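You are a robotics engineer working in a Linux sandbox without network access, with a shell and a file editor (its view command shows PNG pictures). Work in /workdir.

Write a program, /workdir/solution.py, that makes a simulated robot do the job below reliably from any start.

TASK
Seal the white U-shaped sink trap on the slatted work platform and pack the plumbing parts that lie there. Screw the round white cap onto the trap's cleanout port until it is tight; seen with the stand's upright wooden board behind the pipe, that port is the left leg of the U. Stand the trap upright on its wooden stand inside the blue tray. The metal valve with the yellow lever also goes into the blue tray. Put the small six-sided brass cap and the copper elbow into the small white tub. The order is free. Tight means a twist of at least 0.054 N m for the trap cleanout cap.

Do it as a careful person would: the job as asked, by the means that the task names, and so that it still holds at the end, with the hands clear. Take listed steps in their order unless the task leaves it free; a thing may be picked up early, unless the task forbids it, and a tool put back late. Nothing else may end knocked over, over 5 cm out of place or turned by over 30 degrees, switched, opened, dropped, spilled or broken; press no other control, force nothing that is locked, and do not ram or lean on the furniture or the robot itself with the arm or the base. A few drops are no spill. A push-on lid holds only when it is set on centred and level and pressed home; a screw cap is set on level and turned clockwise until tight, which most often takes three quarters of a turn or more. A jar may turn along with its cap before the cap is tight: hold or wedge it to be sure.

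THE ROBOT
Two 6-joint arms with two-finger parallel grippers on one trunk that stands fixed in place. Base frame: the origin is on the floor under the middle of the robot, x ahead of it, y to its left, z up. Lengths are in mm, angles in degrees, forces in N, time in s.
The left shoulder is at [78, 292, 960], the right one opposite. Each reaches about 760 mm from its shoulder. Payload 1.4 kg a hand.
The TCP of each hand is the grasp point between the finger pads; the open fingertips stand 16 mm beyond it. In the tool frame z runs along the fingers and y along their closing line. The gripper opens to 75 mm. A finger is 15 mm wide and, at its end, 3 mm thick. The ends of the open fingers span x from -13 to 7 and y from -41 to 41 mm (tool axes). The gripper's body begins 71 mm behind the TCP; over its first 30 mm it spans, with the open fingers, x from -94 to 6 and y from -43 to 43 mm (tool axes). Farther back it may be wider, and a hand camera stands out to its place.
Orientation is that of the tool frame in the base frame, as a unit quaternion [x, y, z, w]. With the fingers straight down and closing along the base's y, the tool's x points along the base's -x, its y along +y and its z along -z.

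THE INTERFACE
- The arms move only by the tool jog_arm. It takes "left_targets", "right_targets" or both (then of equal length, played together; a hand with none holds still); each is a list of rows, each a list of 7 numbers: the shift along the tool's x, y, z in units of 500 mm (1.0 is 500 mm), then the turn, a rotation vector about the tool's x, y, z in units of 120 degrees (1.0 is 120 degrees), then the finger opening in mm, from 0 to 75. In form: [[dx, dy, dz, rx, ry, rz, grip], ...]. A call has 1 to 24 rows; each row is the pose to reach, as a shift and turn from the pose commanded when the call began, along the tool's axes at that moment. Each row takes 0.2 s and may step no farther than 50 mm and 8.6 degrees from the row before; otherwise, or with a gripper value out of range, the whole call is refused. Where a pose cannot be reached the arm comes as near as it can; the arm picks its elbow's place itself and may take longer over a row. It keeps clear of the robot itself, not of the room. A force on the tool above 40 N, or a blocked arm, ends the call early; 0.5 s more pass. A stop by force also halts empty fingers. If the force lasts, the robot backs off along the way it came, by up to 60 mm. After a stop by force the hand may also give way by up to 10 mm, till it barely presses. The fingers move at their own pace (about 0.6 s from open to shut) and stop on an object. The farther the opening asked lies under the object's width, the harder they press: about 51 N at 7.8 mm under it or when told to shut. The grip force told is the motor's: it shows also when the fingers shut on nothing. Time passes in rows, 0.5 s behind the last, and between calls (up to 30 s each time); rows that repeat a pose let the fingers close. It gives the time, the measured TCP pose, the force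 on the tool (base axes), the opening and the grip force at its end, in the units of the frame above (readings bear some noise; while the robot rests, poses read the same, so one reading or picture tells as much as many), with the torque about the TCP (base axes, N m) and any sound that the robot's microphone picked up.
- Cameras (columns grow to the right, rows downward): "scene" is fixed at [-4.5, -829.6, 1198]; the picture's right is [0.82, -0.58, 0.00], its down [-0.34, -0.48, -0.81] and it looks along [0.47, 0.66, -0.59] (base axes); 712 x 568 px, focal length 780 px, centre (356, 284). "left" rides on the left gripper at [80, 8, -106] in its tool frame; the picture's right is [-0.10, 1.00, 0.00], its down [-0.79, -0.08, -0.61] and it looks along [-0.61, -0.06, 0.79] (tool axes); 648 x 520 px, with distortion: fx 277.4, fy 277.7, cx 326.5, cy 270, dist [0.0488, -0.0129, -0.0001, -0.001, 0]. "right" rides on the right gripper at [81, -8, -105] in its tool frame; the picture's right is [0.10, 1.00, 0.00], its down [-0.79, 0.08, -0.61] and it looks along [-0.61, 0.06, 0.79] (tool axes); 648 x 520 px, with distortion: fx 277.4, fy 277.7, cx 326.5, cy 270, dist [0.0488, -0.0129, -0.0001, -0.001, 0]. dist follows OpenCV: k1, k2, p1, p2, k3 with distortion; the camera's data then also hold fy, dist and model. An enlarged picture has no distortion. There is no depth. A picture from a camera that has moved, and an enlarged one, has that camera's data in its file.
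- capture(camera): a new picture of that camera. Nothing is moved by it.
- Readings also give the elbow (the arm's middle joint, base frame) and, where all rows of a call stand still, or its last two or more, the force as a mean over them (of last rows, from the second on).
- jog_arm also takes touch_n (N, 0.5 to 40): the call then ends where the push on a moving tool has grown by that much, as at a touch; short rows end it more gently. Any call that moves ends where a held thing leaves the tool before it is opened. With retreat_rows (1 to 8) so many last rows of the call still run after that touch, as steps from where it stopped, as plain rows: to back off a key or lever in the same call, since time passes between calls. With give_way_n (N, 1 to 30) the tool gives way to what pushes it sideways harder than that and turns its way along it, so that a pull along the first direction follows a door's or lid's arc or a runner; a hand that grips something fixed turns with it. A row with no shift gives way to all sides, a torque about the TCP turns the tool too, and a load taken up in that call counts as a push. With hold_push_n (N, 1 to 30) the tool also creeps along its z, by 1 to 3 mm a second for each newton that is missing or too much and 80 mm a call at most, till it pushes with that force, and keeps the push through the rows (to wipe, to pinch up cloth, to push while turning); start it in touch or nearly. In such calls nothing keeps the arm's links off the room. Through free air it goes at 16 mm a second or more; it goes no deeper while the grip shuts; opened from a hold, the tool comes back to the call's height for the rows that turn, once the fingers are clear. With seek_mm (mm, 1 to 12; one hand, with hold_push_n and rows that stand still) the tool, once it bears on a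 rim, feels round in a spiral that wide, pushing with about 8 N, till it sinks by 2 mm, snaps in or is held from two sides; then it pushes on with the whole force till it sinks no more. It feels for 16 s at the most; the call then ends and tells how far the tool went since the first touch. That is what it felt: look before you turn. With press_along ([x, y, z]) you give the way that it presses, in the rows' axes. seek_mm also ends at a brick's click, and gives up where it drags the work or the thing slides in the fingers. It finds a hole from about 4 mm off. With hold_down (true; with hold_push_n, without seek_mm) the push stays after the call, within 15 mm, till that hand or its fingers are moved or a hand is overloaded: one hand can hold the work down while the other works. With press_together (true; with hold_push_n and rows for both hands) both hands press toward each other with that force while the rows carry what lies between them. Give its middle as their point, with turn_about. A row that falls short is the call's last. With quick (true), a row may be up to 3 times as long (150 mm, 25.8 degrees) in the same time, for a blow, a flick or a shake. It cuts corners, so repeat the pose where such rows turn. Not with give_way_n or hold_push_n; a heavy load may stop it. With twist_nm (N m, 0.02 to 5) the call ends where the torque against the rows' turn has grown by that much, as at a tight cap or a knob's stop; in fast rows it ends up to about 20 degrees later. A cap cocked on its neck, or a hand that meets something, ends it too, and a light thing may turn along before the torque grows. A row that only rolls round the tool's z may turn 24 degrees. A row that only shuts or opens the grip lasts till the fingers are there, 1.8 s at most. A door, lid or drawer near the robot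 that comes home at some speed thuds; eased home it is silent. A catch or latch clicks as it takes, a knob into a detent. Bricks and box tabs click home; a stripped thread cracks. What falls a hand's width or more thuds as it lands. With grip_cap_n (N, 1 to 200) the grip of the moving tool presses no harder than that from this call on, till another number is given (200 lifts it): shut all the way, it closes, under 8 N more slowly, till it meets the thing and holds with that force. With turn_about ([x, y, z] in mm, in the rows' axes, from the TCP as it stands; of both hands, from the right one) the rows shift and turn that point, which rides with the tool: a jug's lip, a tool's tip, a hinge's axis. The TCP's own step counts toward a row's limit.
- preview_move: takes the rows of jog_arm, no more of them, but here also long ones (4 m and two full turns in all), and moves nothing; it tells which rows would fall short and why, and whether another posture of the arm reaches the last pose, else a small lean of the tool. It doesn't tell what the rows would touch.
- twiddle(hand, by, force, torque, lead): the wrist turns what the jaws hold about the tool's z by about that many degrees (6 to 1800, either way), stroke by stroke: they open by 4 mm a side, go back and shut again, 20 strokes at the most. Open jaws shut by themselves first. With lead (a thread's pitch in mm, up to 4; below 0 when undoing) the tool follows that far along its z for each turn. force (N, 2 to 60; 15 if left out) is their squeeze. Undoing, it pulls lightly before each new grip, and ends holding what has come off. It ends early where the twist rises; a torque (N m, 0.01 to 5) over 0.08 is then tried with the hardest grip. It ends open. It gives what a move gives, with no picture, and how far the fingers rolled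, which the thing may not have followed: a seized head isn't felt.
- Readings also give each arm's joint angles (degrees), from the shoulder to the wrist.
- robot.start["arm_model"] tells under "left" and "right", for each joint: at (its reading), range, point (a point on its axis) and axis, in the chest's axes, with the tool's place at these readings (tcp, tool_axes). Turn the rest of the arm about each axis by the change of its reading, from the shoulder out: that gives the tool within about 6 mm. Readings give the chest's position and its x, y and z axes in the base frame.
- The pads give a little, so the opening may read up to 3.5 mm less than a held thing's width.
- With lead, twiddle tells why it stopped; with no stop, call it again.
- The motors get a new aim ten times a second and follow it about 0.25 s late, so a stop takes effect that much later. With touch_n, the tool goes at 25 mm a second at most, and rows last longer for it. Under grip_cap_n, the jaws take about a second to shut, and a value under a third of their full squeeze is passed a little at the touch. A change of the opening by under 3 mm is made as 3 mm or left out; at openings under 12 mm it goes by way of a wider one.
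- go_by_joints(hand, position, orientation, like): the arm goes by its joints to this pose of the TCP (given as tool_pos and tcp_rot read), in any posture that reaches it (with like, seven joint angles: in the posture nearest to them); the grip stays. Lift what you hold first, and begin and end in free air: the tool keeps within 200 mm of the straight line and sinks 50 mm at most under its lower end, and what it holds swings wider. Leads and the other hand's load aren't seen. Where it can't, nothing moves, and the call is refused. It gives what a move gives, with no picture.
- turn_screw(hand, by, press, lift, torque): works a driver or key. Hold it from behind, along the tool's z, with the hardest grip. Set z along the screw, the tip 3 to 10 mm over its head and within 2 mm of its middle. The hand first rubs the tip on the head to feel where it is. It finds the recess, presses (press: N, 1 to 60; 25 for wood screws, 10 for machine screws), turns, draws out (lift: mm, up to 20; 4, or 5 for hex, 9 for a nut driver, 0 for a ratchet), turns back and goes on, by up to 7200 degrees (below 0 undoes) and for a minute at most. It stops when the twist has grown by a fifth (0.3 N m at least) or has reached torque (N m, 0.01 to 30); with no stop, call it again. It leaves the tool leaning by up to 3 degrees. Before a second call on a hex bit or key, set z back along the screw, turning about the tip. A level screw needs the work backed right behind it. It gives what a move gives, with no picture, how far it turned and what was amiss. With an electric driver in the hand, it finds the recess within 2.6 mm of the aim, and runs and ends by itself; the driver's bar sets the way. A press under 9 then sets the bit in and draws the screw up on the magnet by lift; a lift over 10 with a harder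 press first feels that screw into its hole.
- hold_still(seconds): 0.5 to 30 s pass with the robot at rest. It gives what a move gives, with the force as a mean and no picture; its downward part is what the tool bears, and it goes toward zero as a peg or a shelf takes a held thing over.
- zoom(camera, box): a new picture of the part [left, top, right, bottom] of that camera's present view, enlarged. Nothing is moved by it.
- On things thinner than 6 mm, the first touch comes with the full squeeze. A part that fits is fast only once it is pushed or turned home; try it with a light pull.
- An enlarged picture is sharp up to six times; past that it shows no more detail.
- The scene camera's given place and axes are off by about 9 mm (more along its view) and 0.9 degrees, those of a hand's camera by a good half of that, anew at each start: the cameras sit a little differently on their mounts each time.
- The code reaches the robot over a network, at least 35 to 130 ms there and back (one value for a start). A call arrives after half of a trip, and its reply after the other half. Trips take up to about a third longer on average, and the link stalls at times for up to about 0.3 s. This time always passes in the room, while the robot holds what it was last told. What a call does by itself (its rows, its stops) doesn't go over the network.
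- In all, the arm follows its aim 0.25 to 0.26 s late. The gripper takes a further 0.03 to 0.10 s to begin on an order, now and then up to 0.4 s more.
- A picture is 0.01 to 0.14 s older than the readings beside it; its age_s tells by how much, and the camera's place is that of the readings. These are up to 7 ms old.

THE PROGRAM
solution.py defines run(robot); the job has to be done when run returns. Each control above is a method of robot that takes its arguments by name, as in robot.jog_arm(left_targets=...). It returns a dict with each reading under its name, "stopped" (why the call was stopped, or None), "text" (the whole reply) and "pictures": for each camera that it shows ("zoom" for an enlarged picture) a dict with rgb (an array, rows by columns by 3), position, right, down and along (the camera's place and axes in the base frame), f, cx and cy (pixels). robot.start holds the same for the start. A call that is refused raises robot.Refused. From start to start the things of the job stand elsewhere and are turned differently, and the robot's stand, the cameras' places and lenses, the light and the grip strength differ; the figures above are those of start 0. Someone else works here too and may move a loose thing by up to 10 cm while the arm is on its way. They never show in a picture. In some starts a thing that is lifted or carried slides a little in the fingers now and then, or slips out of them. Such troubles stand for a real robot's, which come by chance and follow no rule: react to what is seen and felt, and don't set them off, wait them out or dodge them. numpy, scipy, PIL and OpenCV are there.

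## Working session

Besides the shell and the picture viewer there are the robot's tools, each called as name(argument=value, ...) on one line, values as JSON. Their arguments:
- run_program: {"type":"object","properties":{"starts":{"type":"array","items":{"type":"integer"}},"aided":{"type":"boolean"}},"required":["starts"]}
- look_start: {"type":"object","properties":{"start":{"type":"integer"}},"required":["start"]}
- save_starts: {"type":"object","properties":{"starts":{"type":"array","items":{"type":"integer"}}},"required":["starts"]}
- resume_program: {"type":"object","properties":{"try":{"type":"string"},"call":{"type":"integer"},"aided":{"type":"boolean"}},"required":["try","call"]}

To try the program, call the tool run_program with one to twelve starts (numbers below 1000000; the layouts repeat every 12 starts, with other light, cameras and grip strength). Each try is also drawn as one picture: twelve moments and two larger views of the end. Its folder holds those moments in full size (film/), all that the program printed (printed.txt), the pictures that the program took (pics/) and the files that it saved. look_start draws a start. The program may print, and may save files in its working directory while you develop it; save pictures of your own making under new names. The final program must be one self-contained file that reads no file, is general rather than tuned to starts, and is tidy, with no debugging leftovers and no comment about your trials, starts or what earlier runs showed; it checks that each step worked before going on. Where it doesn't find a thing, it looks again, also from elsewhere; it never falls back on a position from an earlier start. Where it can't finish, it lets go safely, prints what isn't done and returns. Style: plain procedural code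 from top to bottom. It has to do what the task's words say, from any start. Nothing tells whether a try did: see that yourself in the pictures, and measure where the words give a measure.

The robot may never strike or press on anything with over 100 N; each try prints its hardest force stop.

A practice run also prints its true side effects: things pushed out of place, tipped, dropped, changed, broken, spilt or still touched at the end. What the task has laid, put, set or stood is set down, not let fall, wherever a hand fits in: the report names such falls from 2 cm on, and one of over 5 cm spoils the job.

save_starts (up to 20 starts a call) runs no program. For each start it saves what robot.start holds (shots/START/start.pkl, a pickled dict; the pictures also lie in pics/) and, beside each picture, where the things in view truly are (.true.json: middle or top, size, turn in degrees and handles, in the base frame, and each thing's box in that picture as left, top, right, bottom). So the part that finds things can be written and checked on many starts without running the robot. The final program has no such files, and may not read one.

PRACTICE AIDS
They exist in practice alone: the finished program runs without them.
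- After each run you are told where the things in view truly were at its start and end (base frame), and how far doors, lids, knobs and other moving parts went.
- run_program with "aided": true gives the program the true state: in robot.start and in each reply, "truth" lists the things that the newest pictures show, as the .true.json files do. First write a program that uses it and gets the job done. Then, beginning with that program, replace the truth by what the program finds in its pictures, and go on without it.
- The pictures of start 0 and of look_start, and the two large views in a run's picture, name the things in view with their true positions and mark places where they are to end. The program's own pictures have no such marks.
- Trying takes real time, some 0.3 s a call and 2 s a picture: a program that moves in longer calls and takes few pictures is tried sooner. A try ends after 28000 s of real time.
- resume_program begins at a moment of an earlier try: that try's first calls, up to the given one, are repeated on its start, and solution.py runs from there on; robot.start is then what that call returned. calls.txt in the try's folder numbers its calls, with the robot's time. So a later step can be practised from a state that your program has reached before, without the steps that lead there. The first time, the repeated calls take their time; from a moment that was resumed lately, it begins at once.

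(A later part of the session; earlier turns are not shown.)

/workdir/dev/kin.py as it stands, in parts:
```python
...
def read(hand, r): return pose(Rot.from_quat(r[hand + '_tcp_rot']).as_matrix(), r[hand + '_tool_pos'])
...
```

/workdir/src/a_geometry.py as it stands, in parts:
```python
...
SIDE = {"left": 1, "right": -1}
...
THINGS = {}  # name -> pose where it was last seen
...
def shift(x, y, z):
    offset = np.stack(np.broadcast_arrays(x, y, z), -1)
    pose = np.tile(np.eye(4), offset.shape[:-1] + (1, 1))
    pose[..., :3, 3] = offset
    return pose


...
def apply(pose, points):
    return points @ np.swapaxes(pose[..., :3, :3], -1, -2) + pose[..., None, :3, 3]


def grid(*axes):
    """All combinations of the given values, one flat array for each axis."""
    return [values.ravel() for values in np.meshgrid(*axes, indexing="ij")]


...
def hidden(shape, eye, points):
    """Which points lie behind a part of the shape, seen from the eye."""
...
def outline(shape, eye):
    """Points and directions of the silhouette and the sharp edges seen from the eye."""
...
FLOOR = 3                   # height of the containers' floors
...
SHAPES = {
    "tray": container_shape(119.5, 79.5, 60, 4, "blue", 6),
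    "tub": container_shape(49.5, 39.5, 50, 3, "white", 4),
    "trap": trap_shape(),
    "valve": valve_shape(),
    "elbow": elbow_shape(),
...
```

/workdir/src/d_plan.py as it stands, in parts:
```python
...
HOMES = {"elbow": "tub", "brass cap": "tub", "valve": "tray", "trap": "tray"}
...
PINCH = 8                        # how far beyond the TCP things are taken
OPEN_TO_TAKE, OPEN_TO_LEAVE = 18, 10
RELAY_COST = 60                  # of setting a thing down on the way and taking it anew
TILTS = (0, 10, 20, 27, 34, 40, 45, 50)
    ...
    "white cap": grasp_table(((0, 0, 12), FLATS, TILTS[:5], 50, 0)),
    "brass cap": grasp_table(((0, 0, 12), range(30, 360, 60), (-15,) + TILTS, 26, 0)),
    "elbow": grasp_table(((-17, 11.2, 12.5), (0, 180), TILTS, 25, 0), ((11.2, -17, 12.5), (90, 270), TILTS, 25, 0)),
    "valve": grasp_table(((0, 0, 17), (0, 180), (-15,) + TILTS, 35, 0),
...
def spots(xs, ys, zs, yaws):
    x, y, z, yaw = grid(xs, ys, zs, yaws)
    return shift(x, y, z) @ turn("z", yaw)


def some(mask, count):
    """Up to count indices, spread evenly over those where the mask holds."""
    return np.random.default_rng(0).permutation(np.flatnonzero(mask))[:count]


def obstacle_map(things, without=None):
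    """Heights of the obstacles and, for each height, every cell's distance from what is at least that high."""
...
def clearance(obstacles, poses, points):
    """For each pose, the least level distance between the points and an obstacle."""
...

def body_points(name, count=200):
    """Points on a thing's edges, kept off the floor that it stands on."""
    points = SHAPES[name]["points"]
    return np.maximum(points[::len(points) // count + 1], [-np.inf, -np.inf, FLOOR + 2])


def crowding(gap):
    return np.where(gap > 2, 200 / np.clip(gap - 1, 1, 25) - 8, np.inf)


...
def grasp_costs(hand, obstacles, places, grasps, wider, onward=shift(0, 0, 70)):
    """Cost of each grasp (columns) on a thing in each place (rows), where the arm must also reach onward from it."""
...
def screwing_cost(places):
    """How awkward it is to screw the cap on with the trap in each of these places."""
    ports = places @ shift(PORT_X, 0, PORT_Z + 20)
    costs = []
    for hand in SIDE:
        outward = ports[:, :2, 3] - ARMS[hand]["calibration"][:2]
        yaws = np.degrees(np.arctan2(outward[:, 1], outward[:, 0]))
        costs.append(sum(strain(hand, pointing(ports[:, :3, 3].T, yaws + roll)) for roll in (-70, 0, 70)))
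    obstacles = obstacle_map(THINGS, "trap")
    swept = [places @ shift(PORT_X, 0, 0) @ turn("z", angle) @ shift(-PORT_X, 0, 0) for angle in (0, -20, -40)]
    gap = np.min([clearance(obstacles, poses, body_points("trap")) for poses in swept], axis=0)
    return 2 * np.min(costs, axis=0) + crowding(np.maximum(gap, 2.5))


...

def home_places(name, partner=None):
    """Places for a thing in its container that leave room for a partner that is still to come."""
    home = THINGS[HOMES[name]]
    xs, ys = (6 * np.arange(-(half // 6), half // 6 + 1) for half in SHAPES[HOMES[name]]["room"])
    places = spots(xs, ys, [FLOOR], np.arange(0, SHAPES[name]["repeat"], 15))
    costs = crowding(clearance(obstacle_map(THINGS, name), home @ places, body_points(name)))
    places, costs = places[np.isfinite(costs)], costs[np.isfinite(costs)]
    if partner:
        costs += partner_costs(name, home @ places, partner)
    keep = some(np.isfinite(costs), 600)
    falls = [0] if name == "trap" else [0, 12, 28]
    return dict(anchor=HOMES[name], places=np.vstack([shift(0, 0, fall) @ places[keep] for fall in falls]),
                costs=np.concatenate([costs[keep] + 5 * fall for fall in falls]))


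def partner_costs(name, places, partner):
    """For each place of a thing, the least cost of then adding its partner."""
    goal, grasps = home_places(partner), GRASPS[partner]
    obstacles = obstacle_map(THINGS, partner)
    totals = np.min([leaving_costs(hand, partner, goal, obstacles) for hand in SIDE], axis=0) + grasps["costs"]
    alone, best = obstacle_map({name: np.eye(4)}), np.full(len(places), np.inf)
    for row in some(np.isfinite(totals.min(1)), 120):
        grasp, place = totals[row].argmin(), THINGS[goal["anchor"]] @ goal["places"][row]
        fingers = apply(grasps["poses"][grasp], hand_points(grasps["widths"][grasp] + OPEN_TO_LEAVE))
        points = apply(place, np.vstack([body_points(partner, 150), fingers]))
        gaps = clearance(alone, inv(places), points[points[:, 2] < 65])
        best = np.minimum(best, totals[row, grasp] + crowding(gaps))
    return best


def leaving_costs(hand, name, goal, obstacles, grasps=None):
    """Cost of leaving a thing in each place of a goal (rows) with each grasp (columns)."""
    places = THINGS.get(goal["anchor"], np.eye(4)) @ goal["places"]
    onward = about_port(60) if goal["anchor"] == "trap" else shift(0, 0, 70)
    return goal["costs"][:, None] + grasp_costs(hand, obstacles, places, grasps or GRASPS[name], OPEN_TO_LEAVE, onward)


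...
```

```bash
cd /workdir; python - <<'E'
s=open('src/d_plan.py').read()
i=s.index('def body_points'); j=s.index('def crowding')
s=s[:i]+'''def footprint(name):
    """Points on a thing's outline from above, just over the floor that it stands on."""
    points = outline(SHAPES[name], np.array([1.0, 1, 5000]))[0] * [1, 1, 0] + [0, 0, FLOOR + 2]
    return points[np.unique(points // 4, axis=0, return_index=True)[1]]


'''+s[j:]
s=s.replace('body_points(partner, 150)','footprint(partner)').replace('body_points','footprint')
s=s.replace('''    home = THINGS[HOMES[name]]
    xs, ys = (6 * np.arange(-(half // 6), half // 6 + 1) for half in SHAPES[HOMES[name]]["room"])
    places = spots(xs, ys, [FLOOR], np.arange(0, SHAPES[name]["repeat"], 15))
''','''    home, room = THINGS[HOMES[name]], SHAPES[HOMES[name]]["room"]
    xs, ys = (np.linspace(-half, half, 2 * int(half ** 0.5 * 2) + 1) for half in room)
    places = spots(xs, ys, [FLOOR], np.arange(0, SHAPES[name]["repeat"], 15))
    places = places[(abs(apply(places, footprint(name))[..., :2]).max(1) < room).all(1)]
''')
open('src/d_plan.py','w').write(s)
E
sed -i 's/body_points/footprint/' dev/p1.py
(python dev/p1.py 0 1 2 3 4 5 > /tmp/a.txt 2>&1 &  python dev/p1.py 6 7 8 9 10 11 > /tmp/b.txt 2>&1; wait); cat /tmp/a.txt /tmp/b.txt | grep -v "white cap\|screwing\|42 t"
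```

```text
layout 0
    brass cap l c291 w26 t34 -> tub [ 4 -6 15] y0 elb 120,34 sl 35,13 gap 45 6 17 2.7s
    elbow IMPOSSIBLE
    valve     l c157 w35 t34 -> None [  0 168   0] y45 elb 66,62 sl 24,24 gap 61 70 50 7.9s
    valve     r c84 w27 t34 -> tray [77 13  3] y75 elb 42,62 sl 15,23 gap 52 10 15 7.6s
    trap      r c20 w50 t0 -> tray [-28  -4   3] y0 elb 73,47 sl 46,25 gap 99 99 10 1.0s
layout 1
    brass cap l c227 w26 t27 -> tub [-4 -6  3] y45 elb 86,33 sl 32,12 gap 54 6 16 2.9s
    elbow IMPOSSIBLE
    valve     r c149 w27 t40 -> tray [ 66 -13   3] y-90 elb 43,43 sl 14,13 gap 8 9 20 8.8s
    trap      r c65 w50 t20 -> tray [ 11 -13   3] y180 elb 96,73 sl 55,46 gap 99 99 4 1.0s
layout 2
    brass cap l c207 w26 t27 -> tub [ 0 -3  3] y0 elb 72,52 sl 27,20 gap 19 10 19 3.0s
    elbow IMPOSSIBLE
    valve     l c128 w35 t20 -> None [-97 -28   0] y-45 elb 60,69 sl 24,28 gap 38 32 50 8.7s
    valve     r c59 w35 t0 -> tray [72 -4  3] y75 elb 68,94 sl 25,36 gap 39 7 21 7.9s
    trap      l c77 w50 t0 -> None [-97   0   0] y-90 elb 79,70 sl 48,44 gap 99 99 63 1.1s
    trap      r c16 w50 t0 -> tray [-28  13   3] y0 elb 60,79 sl 40,20 gap 99 99 10 0.7s
layout 3
    brass cap l c196 w26 t20 -> tub [ 0 -3  3] y0 elb 97,46 sl 36,19 gap 57 13 20 3.1s
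    elbow IMPOSSIBLE
    valve     l c164 w35 t34 -> None [-97 196   0] y-135 elb 56,105 sl 21,36 gap 88 61 57 8.6s
    valve     r c92 w35 t45 -> tray [-55   0   3] y-90 elb 42,65 sl 12,24 gap 53 15 33 8.4s
    trap      r c64 w50 t10 -> tray [0 0 3] y0 elb 81,60 sl 50,40 gap 99 99 4 1.0s
layout 4
    elbow     l c198 w25 t0 -> tub [-4  0  3] y-90 elb 79,38 sl 31,7 gap 13 10 12 3.5s
    brass cap IMPOSSIBLE
    valve     l c152 w27 t45 -> None [-97 196   0] y-135 elb 41,94 sl 12,29 gap 66 43 57 8.6s
    valve     r c56 w35 t40 -> tray [72  0  3] y-105 elb 60,70 sl 20,27 gap 58 11 21 7.5s
    trap      r c14 w50 t0 -> tray [-28   9   3] y0 elb 83,110 sl 38,58 gap 99 99 10 0.9s
layout 5
    elbow     l c249 w25 t40 -> tub [11  0  3] y180 elb 102,50 sl 27,16 gap 62 8 11 3.0s
    brass cap l c277 w26 t45 -> tub [-29  -6  31] y15 elb 100,42 sl 32,17 gap 29 4 4 0.3s
    valve     r c76 w35 t45 -> tray [-72  -4   3] y75 elb 37,96 sl 9,30 gap 71 11 21 7.8s
    trap      r c17 w50 t0 -> tray [28 -9  3] y180 elb 77,90 sl 39,53 gap 99 99 9 1.0s
layout 6
    brass cap l c185 w26 t20 -> tub [0 0 3] y0 elb 52,66 sl 21,27 gap 58 12 23 3.7s
    elbow IMPOSSIBLE
    valve     l c166 w27 t45 -> None [ -97 -140    0] y-67 elb 34,62 sl 9,20 gap 76 32 46 8.0s
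    valve     r c62 w35 t0 -> tray [72  0  3] y75 elb 95,80 sl 28,32 gap 26 7 21 7.8s
    trap      r c21 w50 t20 -> tray [-28   4   3] y0 elb 79,71 sl 48,45 gap 99 99 10 0.7s
layout 7
    brass cap l c284 w26 t34 -> tub [ 0  0 15] y30 elb 49,39 sl 18,15 gap 45 8 23 2.8s
    elbow IMPOSSIBLE
    valve     l c485 w50 t60 -> None [-97 168   0] y-158 elb 42,104 sl 10,25 gap 30 58 44 8.2s
    valve     r c146 w27 t34 -> tray [72  0  3] y60 elb 42,39 sl 15,15 gap 43 8 13 8.3s
    trap      r c59 w50 t40 -> tray [-33   0   3] y0 elb 113,49 sl 55,31 gap 99 99 5 1.0s
layout 8
    brass cap l c192 w26 t20 -> tub [ 0 -3  3] y0 elb 111,61 sl 38,24 gap 35 13 19 3.0s
    elbow IMPOSSIBLE
    valve     l c148 w35 t45 -> None [ -97 -168    0] y-45 elb 36,56 sl 11,17 gap 38 46 54 8.2s
    valve     r c63 w35 t40 -> tray [-72   0   3] y-105 elb 101,65 sl 34,23 gap 42 11 21 7.6s
    trap      r c19 w50 t0 -> tray [28 -9  3] y180 elb 74,50 sl 46,33 gap 99 99 10 1.1s
layout 9
    brass cap l c177 w26 t20 -> tub [0 0 3] y0 elb 70,83 sl 25,32 gap 23 13 23 4.0s
    elbow IMPOSSIBLE
    valve     r c82 w27 t34 -> tray [-82 -13   3] y75 elb 33,112 sl 11,35 gap 21 10 10 9.2s
    trap      r c9 w50 t0 -> tray [22 -9  3] y180 elb 79,87 sl 48,52 gap 99 99 13 0.9s
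layout 10
    elbow     l c174 w25 t0 -> tub [-7  0  3] y0 elb 96,92 sl 23,35 gap 59 10 12 3.6s
    brass cap IMPOSSIBLE
    valve     l c140 w35 t40 -> None [-97 -56   0] y112 elb 51,68 sl 18,23 gap 56 47 55 8.5s
    valve     r c65 w35 t0 -> tray [-55  -4   3] y90 elb 102,77 sl 37,18 gap 44 22 28 7.3s
    trap      r c61 w50 t0 -> tray [ 0 -4  3] y0 elb 64,69 sl 25,31 gap 99 99 4 1.1s
layout 11
    elbow     l c169 w25 t0 -> tub [-7  0  3] y-90 elb 108,112 sl 37,38 gap 35 11 13 3.5s
    brass cap IMPOSSIBLE
    valve     l c138 w35 t15 -> None [-49 196   0] y45 elb 40,68 sl 11,25 gap 99 29 46 8.5s
    valve     r c62 w35 t34 -> tray [-72  13   3] y-105 elb 51,96 sl 18,18 gap 46 10 19 7.6s
    trap      r c14 w50 t0 -> tray [28  9  3] y180 elb 95,77 sl 55,34 gap 99 99 10 1.0s
```

```bash
cd /workdir; python - <<'E'
s=open('src/d_plan.py').read()
i=s.index('def footprint'); j=s.index('def crowding')
s=s[:i]+'''def footprint(name):
    """Points on and within a thing's outline from above, just over the floor that it stands on."""
    above, ground = np.array([1.0, 1, 5000]), np.stack(grid(*[np.arange(-120, 121, 15)] * 2, [0]), -1)
    edge = outline(SHAPES[name], above)[0] * [1, 1, 0]
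    edge = edge[np.unique(edge // 5, axis=0, return_index=True)[1]]
    return np.vstack([edge, ground[hidden(SHAPES[name], above, ground)]]) + [0, 0, FLOOR + 2]


'''+s[j:]
i=s.index('def home_places'); j=s.index('def partner_costs')
s=s[:i]+'''def home_places(name, partner=None):
    """Places for a thing in its container that leave room for a partner that is still to come."""
    home, room = THINGS[HOMES[name]], SHAPES[HOMES[name]]["room"]
    xs, ys = (np.linspace(-half, half, 2 * int(half ** 0.5 * 2) + 1) for half in room)
    places = spots(xs, ys, [FLOOR] if name == "trap" else FLOOR + FALLS, np.arange(0, SHAPES[name]["repeat"], 15))
    places = places[(abs(apply(places, footprint(name))[..., :2]).max(1) < np.subtract(room, 2)).all(1)]
    places = places[some(np.ones(len(places)), 8000)]
    costs = crowding(clearance(obstacle_map(THINGS, name), home @ places, footprint(name)))
    costs += np.interp(places[:, 2, 3] - FLOOR, FALLS, FALL_COSTS)
    if partner:
        costs += partner_costs(name, home @ shift(0, 0, FLOOR - places[:, 2, 3]) @ places, partner)
    keep = np.argsort(costs)[:min(1500, np.isfinite(costs).sum())]
    return dict(anchor=HOMES[name], places=places[keep], costs=costs[keep])


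'''+s[j:]
s=s.replace('''    for row in some(np.isfinite(totals.min(1)), 120):
''','''    for row in some(totals.min(1) < totals.min(initial=np.inf) + 100, 150):
''')
s=s.replace('''        gaps = clearance(alone, inv(places), points[points[:, 2] < 65])
        best = np.minimum(best, totals[row, grasp] + crowding(gaps))
''','''        open_ = (best > totals[row, grasp]) & (clearance(alone, frames, points[::12]) > 2)
        gaps = clearance(alone, frames[open_], points[points[:, 2] < 65])
        best[open_] = np.minimum(best[open_], totals[row, grasp] + crowding(gaps))
''')
s=s.replace("alone, best = obstacle_map({name: np.eye(4)}), np.full(len(places), np.inf)","alone, frames, best = obstacle_map({name: np.eye(4)}), inv(places), np.full(len(places), np.inf)")
s=s.replace("OPEN_TO_TAKE, OPEN_TO_LEAVE = 18, 10","OPEN_TO_TAKE, OPEN_TO_LEAVE = 18, 8\nFALLS, FALL_COSTS = np.array([0, 10, 28]), (0, 30, 250)  # a thing is let go higher only where the hand has no room")
s=s.replace('((0, 0, 12), range(30','((0, 0, 15), range(30')
s=s.replace('((-17, 11.2, 12.5), (0, 180), TILTS, 25, 0), ((11.2, -17, 12.5), (90, 270), TILTS, 25, 0)','((-17, 11.2, 14), (0, 180), TILTS, 25, 0), ((11.2, -17, 14), (90, 270), TILTS, 25, 0)')
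open('src/d_plan.py','w').write(s)
E
(python dev/p1.py 0 1 2 3 4 5 > /tmp/a.txt 2>&1 &  python dev/p1.py 6 7 8 9 10 11 > /tmp/b.txt 2>&1; wait); cat /tmp/a.txt /tmp/b.txt | grep -v "white cap\|screwing\|42 t"
```

```text
layout 0
    elbow     l c264 w25 t34 -> tub [18 -6 13] y0 elb 103,45 sl 36,17 gap 46 4 6 3.1s
    brass cap l c181 w26 t45 -> tub [-25  -9  13] y0 elb 120,32 sl 32,9 gap 99 2 6 0.6s
    valve     l c142 w35 t27 -> None [-97 196   0] y-112 elb 54,88 sl 21,22 gap 61 68 48 6.0s
    valve     r c69 w35 t34 -> tray [72 -9  3] y-105 elb 48,57 sl 18,21 gap 67 9 20 4.7s
    trap      r c20 w50 t0 -> tray [-28  -4   3] y0 elb 73,47 sl 46,25 gap 99 99 10 1.2s
layout 1
    elbow     l c200 w25 t34 -> tub [18  6  3] y90 elb 79,39 sl 23,14 gap 79 6 5 3.9s
    brass cap l c112 w26 t34 -> tub [-25   0  13] y30 elb 102,48 sl 33,19 gap 56 7 5 0.6s
    valve     r c133 w27 t40 -> tray [ 66 -22   3] y-90 elb 43,45 sl 14,15 gap 8 9 11 5.8s
    trap      r c68 w50 t27 -> tray [-33  18   3] y180 elb 104,66 sl 57,42 gap 99 99 4 1.1s
layout 2
    brass cap l c300 w26 t20 -> tub [-18  15  13] y0 elb 61,48 sl 24,21 gap 22 3 7 3.7s
    elbow     l c143 w25 t40 -> tub [18 -6 13] y90 elb 90,66 sl 30,24 gap 78 4 5 0.6s
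    valve     l c125 w35 t20 -> None [-97 -28   0] y-45 elb 60,69 sl 24,28 gap 38 32 50 6.1s
    valve     r c56 w35 t0 -> tray [72 -9  3] y-105 elb 63,94 sl 26,36 gap 27 7 20 5.5s
    trap      l c77 w50 t0 -> None [-97   0   0] y-90 elb 82,70 sl 49,44 gap 99 99 63 1.6s
    trap      r c16 w50 t0 -> tray [-28  13   3] y0 elb 60,79 sl 40,20 gap 99 99 10 0.9s
layout 3
    elbow     l c199 w25 t20 -> tub [18  9  3] y90 elb 115,44 sl 39,18 gap 95 8 4 4.3s
    brass cap l c109 w26 t10 -> tub [-29  -3   3] y30 elb 89,45 sl 35,19 gap 78 5 4 0.8s
    valve     l c164 w35 t34 -> None [-97 196   0] y-135 elb 56,105 sl 21,36 gap 88 61 57 5.4s
    valve     r c92 w27 t34 -> tray [-77  22   3] y-75 elb 44,62 sl 16,12 gap 43 15 11 5.0s
    trap      r c22 w50 t20 -> tray [ 28 -13   3] y180 elb 94,60 sl 55,40 gap 99 99 10 1.3s
layout 4
    elbow     l c274 w25 t0 -> tub [-18  -3  13] y-90 elb 79,28 sl 31,8 gap 15 14 4 3.8s
    brass cap l c453 w26 t20 -> None [-49 224   0] y45 elb 54,90 sl 22,34 gap 44 97 99 0.7s
    brass cap l c384 w26 t0 -> tub [25 -6 31] y0 elb 75,29 sl 30,12 gap 99 2 7 0.7s
    valve     l c152 w27 t45 -> None [-97 196   0] y-135 elb 41,94 sl 12,29 gap 76 43 57 5.2s
    valve     r c57 w35 t34 -> tray [72 -9  3] y-105 elb 50,71 sl 18,28 gap 58 10 20 4.5s
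    trap      r c12 w50 t0 -> tray [-28  13   3] y0 elb 83,110 sl 38,58 gap 99 99 11 1.1s
layout 5
    elbow     l c382 w25 t34 -> tub [  0 -12  13] y-165 elb 104,52 sl 31,20 gap 63 6 3 3.5s
    brass cap l c375 w26 t0 -> None [-97 196   0] y23 elb 77,91 sl 30,20 gap 40 61 76 0.6s
    brass cap l c315 w26 t40 -> tub [18 15 31] y45 elb 90,56 sl 28,23 gap 58 6 7 0.4s
    valve     r c70 w35 t45 -> tray [-72  -9   3] y75 elb 37,95 sl 9,30 gap 71 11 21 4.7s
    trap      r c17 w50 t0 -> tray [ 28 -13   3] y180 elb 77,88 sl 39,52 gap 99 99 9 1.2s
layout 6
    elbow     l c168 w25 t45 -> tub [18  3 13] y105 elb 120,86 sl 31,30 gap 79 7 6 4.3s
    brass cap l c106 w26 t10 -> tub [-25   0  13] y30 elb 26,66 sl 9,29 gap 55 7 7 0.6s
    valve     l c161 w27 t45 -> None [ -97 -140    0] y-67 elb 34,62 sl 9,20 gap 76 32 46 5.4s
    valve     r c57 w35 t0 -> tray [72 -9  3] y-105 elb 92,80 sl 35,32 gap 31 7 21 4.5s
    trap      r c21 w50 t20 -> tray [-28   0   3] y0 elb 79,71 sl 48,45 gap 99 99 10 0.9s
layout 7
    brass cap l c339 w26 t45 -> tub [29  0 13] y30 elb 51,42 sl 18,13 gap 47 5 4 3.9s
    elbow     l c194 w25 t0 -> None [-97 280   0] y158 elb 68,77 sl 14,30 gap 99 99 99 1.1s
    elbow     l c132 w25 t34 -> tub [-18  -9  13] y90 elb 80,40 sl 26,16 gap 99 7 4 0.6s
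    valve     l c479 w50 t60 -> None [-97 168   0] y-158 elb 42,104 sl 10,25 gap 99 99 44 5.2s
    valve     r c140 w27 t34 -> tray [72  4  3] y-75 elb 42,28 sl 15,10 gap 45 5 21 5.3s
    trap      r c49 w50 t40 -> tray [-33  -9   3] y0 elb 113,49 sl 55,31 gap 99 99 6 1.0s
layout 8
    elbow     l c212 w25 t27 -> tub [18 -9  3] y180 elb 98,69 sl 35,27 gap 49 8 4 4.3s
    brass cap l c106 w26 t34 -> tub [-25   0  13] y30 elb 125,51 sl 23,21 gap 77 7 5 0.7s
    valve     l c144 w35 t45 -> None [ -97 -168    0] y-45 elb 36,56 sl 11,17 gap 38 46 54 5.9s
    valve     r c59 w35 t34 -> tray [-72  13   3] y-105 elb 101,62 sl 36,23 gap 42 9 19 5.5s
    trap      r c17 w50 t0 -> tray [28  4  3] y180 elb 74,57 sl 46,39 gap 99 99 10 1.2s
layout 9
    elbow     l c148 w25 t10 -> tub [18 -6  3] y180 elb 97,72 sl 36,29 gap 25 12 5 4.7s
    brass cap l c103 w26 t27 -> tub [-25   0  13] y30 elb 92,73 sl 34,31 gap 11 8 6 0.7s
    valve     r c81 w27 t34 -> tray [-82 -18   3] y75 elb 33,111 sl 11,35 gap 21 11 10 5.5s
    trap      r c12 w50 t0 -> tray [ 22 -13   3] y180 elb 79,86 sl 48,51 gap 99 99 11 1.2s
layout 10
    elbow     l c184 w25 t0 -> tub [14  3  3] y180 elb 96,99 sl 23,7 gap 59 9 8 4.1s
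    brass cap l c114 w26 t0 -> tub [-29  -6  13] y45 elb 110,94 sl 38,37 gap 50 4 5 0.7s
    valve     r c134 w27 t45 -> tray [-82 -22  13] y75 elb 38,67 sl 10,6 gap 59 11 10 5.2s
    trap      r c20 w50 t0 -> tray [ 22 -13   3] y180 elb 64,46 sl 25,29 gap 99 99 11 0.9s
layout 11
    elbow     l c146 w25 t10 -> tub [18  6  3] y90 elb 114,113 sl 39,20 gap 49 12 5 3.5s
    brass cap l c93 w26 t20 -> tub [-25   3  13] y30 elb 110,131 sl 21,37 gap 59 7 6 0.7s
    valve     l c133 w35 t15 -> None [-49 196   0] y-135 elb 40,94 sl 11,19 gap 99 57 51 4.9s
    valve     r c60 w35 t40 -> tray [-72  -9   3] y75 elb 60,93 sl 21,19 gap 50 11 20 4.9s
    trap      r c17 w50 t0 -> tray [ 28 -13   3] y180 elb 95,73 sl 55,37 gap 99 99 9 1.2s
```

```bash
cd /workdir; python - <<'E'
s=open('src/d_plan.py').read()
s=s.replace("np.where(gap > 2, 200 / np.clip(gap - 1, 1, 25) - 8, np.inf)","np.where(gap >= 2, 250 / np.clip(gap, 2, 25) - 10, np.inf)")
s=s.replace("np.array([0, 10, 28]), (0, 30, 250)","np.array([0, 7, 14, 28]), (0, 15, 50, 300)")
s=s.replace("points[::12]) > 2)","points[::12]) >= 2)").replace("np.maximum(gap, 2.5)","np.maximum(gap, 2)")
s=s.replace("some(np.ones(len(places)), 8000)","some(np.ones(len(places)), 12000)").replace("min(1500,","min(2500,")
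s=s.replace('''    totals = np.min([leaving_costs(hand, partner, goal, obstacles) for hand in SIDE], axis=0) + grasps["costs"]
''','''    taking = [grasp_costs(hand, obstacles, THINGS[partner][None], grasps, OPEN_TO_TAKE) for hand in SIDE]
    totals = np.min([leaving_costs(hand, partner, goal, obstacles) + np.minimum(costs, RELAY_COST + 30)
                     for hand, costs in zip(SIDE, taking)], axis=0) + grasps["costs"]
''')
s=s.replace("+ 100, 150):","+ 120, 400):")
open('src/d_plan.py','w').write(s)
E
(python dev/p1.py 0 1 2 3 4 5 > /tmp/a.txt 2>&1 &  python dev/p1.py 6 7 8 9 10 11 > /tmp/b.txt 2>&1; wait); cat /tmp/a.txt /tmp/b.txt | grep  "layout\|tub\|elbow\|brass\|tray\|IMP\|rror" | grep -v "trap .* c[12]. "
```

```text
layout 0
    elbow     l c282 w25 t40 -> tub [18 -6 10] y-15 elb 104,56 sl 34,20 gap 45 4 4 5.7s
    brass cap l c149 w26 t50 -> tub [-25 -12  17] y0 elb 120,43 sl 30,13 gap 99 3 7 0.4s
    valve     r c66 w35 t40 -> tray [72 -4  3] y75 elb 60,63 sl 20,22 gap 58 10 20 9.9s
layout 1
    elbow     l c195 w25 t40 -> tub [18  0 10] y90 elb 76,46 sl 19,17 gap 82 9 5 7.0s
    brass cap l c107 w26 t34 -> tub [-25   9  10] y15 elb 102,39 sl 33,15 gap 56 2 8 0.4s
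    valve     r c132 w27 t40 -> tray [ 66 -18   3] y-90 elb 43,44 sl 14,14 gap 8 9 15 10.3s
    trap      r c62 w50 t27 -> tray [-33  18   3] y180 elb 104,66 sl 57,42 gap 99 99 4 0.9s
layout 2
    brass cap l c248 w26 t40 -> tub [-18 -18   3] y45 elb 66,65 sl 24,22 gap 31 3 5 8.0s
    elbow     l c110 w25 t34 -> tub [ 4  9 10] y15 elb 107,64 sl 34,25 gap 77 2 6 1.0s
    valve     r c68 w35 t0 -> tray [72 -4  3] y75 elb 68,94 sl 25,36 gap 39 7 21 11.2s
layout 3
    elbow     l c199 w25 t0 -> tub [-18  -3  10] y-75 elb 102,38 sl 37,8 gap 81 7 6 8.6s
    brass cap l c91 w26 t27 -> tub [25 -3 10] y30 elb 93,56 sl 35,23 gap 82 4 7 0.5s
    valve     r c89 w27 t34 -> tray [-77  18   3] y105 elb 43,62 sl 15,11 gap 37 14 15 12.6s
layout 4
    elbow     l c287 w25 t10 -> tub [18  3  3] y90 elb 92,35 sl 35,15 gap 27 9 4 9.4s
    brass cap l c237 w26 t20 -> None [-97 196   0] y45 elb 54,101 sl 22,37 gap 44 67 77 1.0s
    brass cap l c168 w26 t40 -> tub [-25  -9  17] y0 elb 87,63 sl 23,25 gap 67 2 6 0.9s
    valve     r c57 w35 t40 -> tray [72 -4  3] y-105 elb 60,70 sl 20,27 gap 58 11 20 11.3s
layout 5
    elbow     l c267 w25 t45 -> tub [18 -3 10] y165 elb 100,54 sl 24,18 gap 36 6 6 8.2s
    brass cap l c164 w26 t40 -> tub [-25   9  17] y0 elb 101,40 sl 34,15 gap 28 2 8 0.5s
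    valve     r c90 w35 t45 -> tray [-72  -4   3] y75 elb 37,96 sl 9,30 gap 71 11 21 11.2s
layout 6
    elbow     l c200 w25 t45 -> tub [18  3 10] y105 elb 120,86 sl 31,29 gap 79 6 6 8.0s
    brass cap l c91 w26 t10 -> tub [-25   0  10] y30 elb 26,66 sl 9,28 gap 55 7 7 0.5s
    valve     r c60 w35 t0 -> tray [72 -4  3] y-105 elb 92,80 sl 35,32 gap 31 7 20 9.8s
layout 7
    elbow     l c310 w25 t40 -> tub [18 -9 10] y0 elb 102,50 sl 32,18 gap 89 4 4 5.2s
    brass cap l c174 w26 t27 -> tub [-25   6  17] y30 elb 46,43 sl 18,19 gap 61 4 4 0.4s
    valve     r c137 w27 t34 -> tray [77 -4 10] y75 elb 42,28 sl 15,11 gap 45 5 16 11.6s
layout 8
    elbow     l c184 w25 t45 -> tub [-18  -3  10] y-75 elb 105,85 sl 31,28 gap 35 6 5 9.1s
    brass cap l c76 w26 t10 -> tub [25  0 10] y30 elb 106,42 sl 38,18 gap 72 7 7 0.6s
    valve     r c65 w35 t40 -> tray [-72   0   3] y-105 elb 101,65 sl 34,23 gap 42 11 21 11.3s
layout 9
    elbow     l c170 w25 t10 -> tub [18 -6  3] y180 elb 97,72 sl 36,29 gap 25 12 5 9.6s
    brass cap l c99 w26 t27 -> tub [-25   0  10] y30 elb 92,72 sl 34,30 gap 11 6 6 0.9s
    valve     r c90 w27 t34 -> tray [-77 -18   3] y75 elb 33,111 sl 11,35 gap 21 13 14 12.3s
layout 10
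    elbow     l c171 w25 t45 -> tub [18 -3 10] y165 elb 91,110 sl 21,34 gap 47 6 5 9.5s
    brass cap l c69 w26 t10 -> tub [-25   3  10] y30 elb 119,105 sl 39,40 gap 44 7 7 0.6s
    valve     r c72 w35 t0 -> tray [-72  -9   3] y-75 elb 102,69 sl 37,28 gap 44 7 21 10.7s
    trap      r c30 w50 t0 -> tray [33  4  3] y15 elb 64,58 sl 25,18 gap 99 99 7 1.2s
layout 11
    elbow     l c150 w25 t0 -> tub [18 -3 10] y165 elb 107,114 sl 37,24 gap 24 7 6 9.6s
    brass cap l c65 w26 t10 -> tub [-25   0  10] y30 elb 111,122 sl 28,41 gap 57 7 8 0.6s
    valve     r c63 w35 t40 -> tray [-72  -4   3] y75 elb 60,93 sl 21,18 gap 50 11 20 11.8s
```

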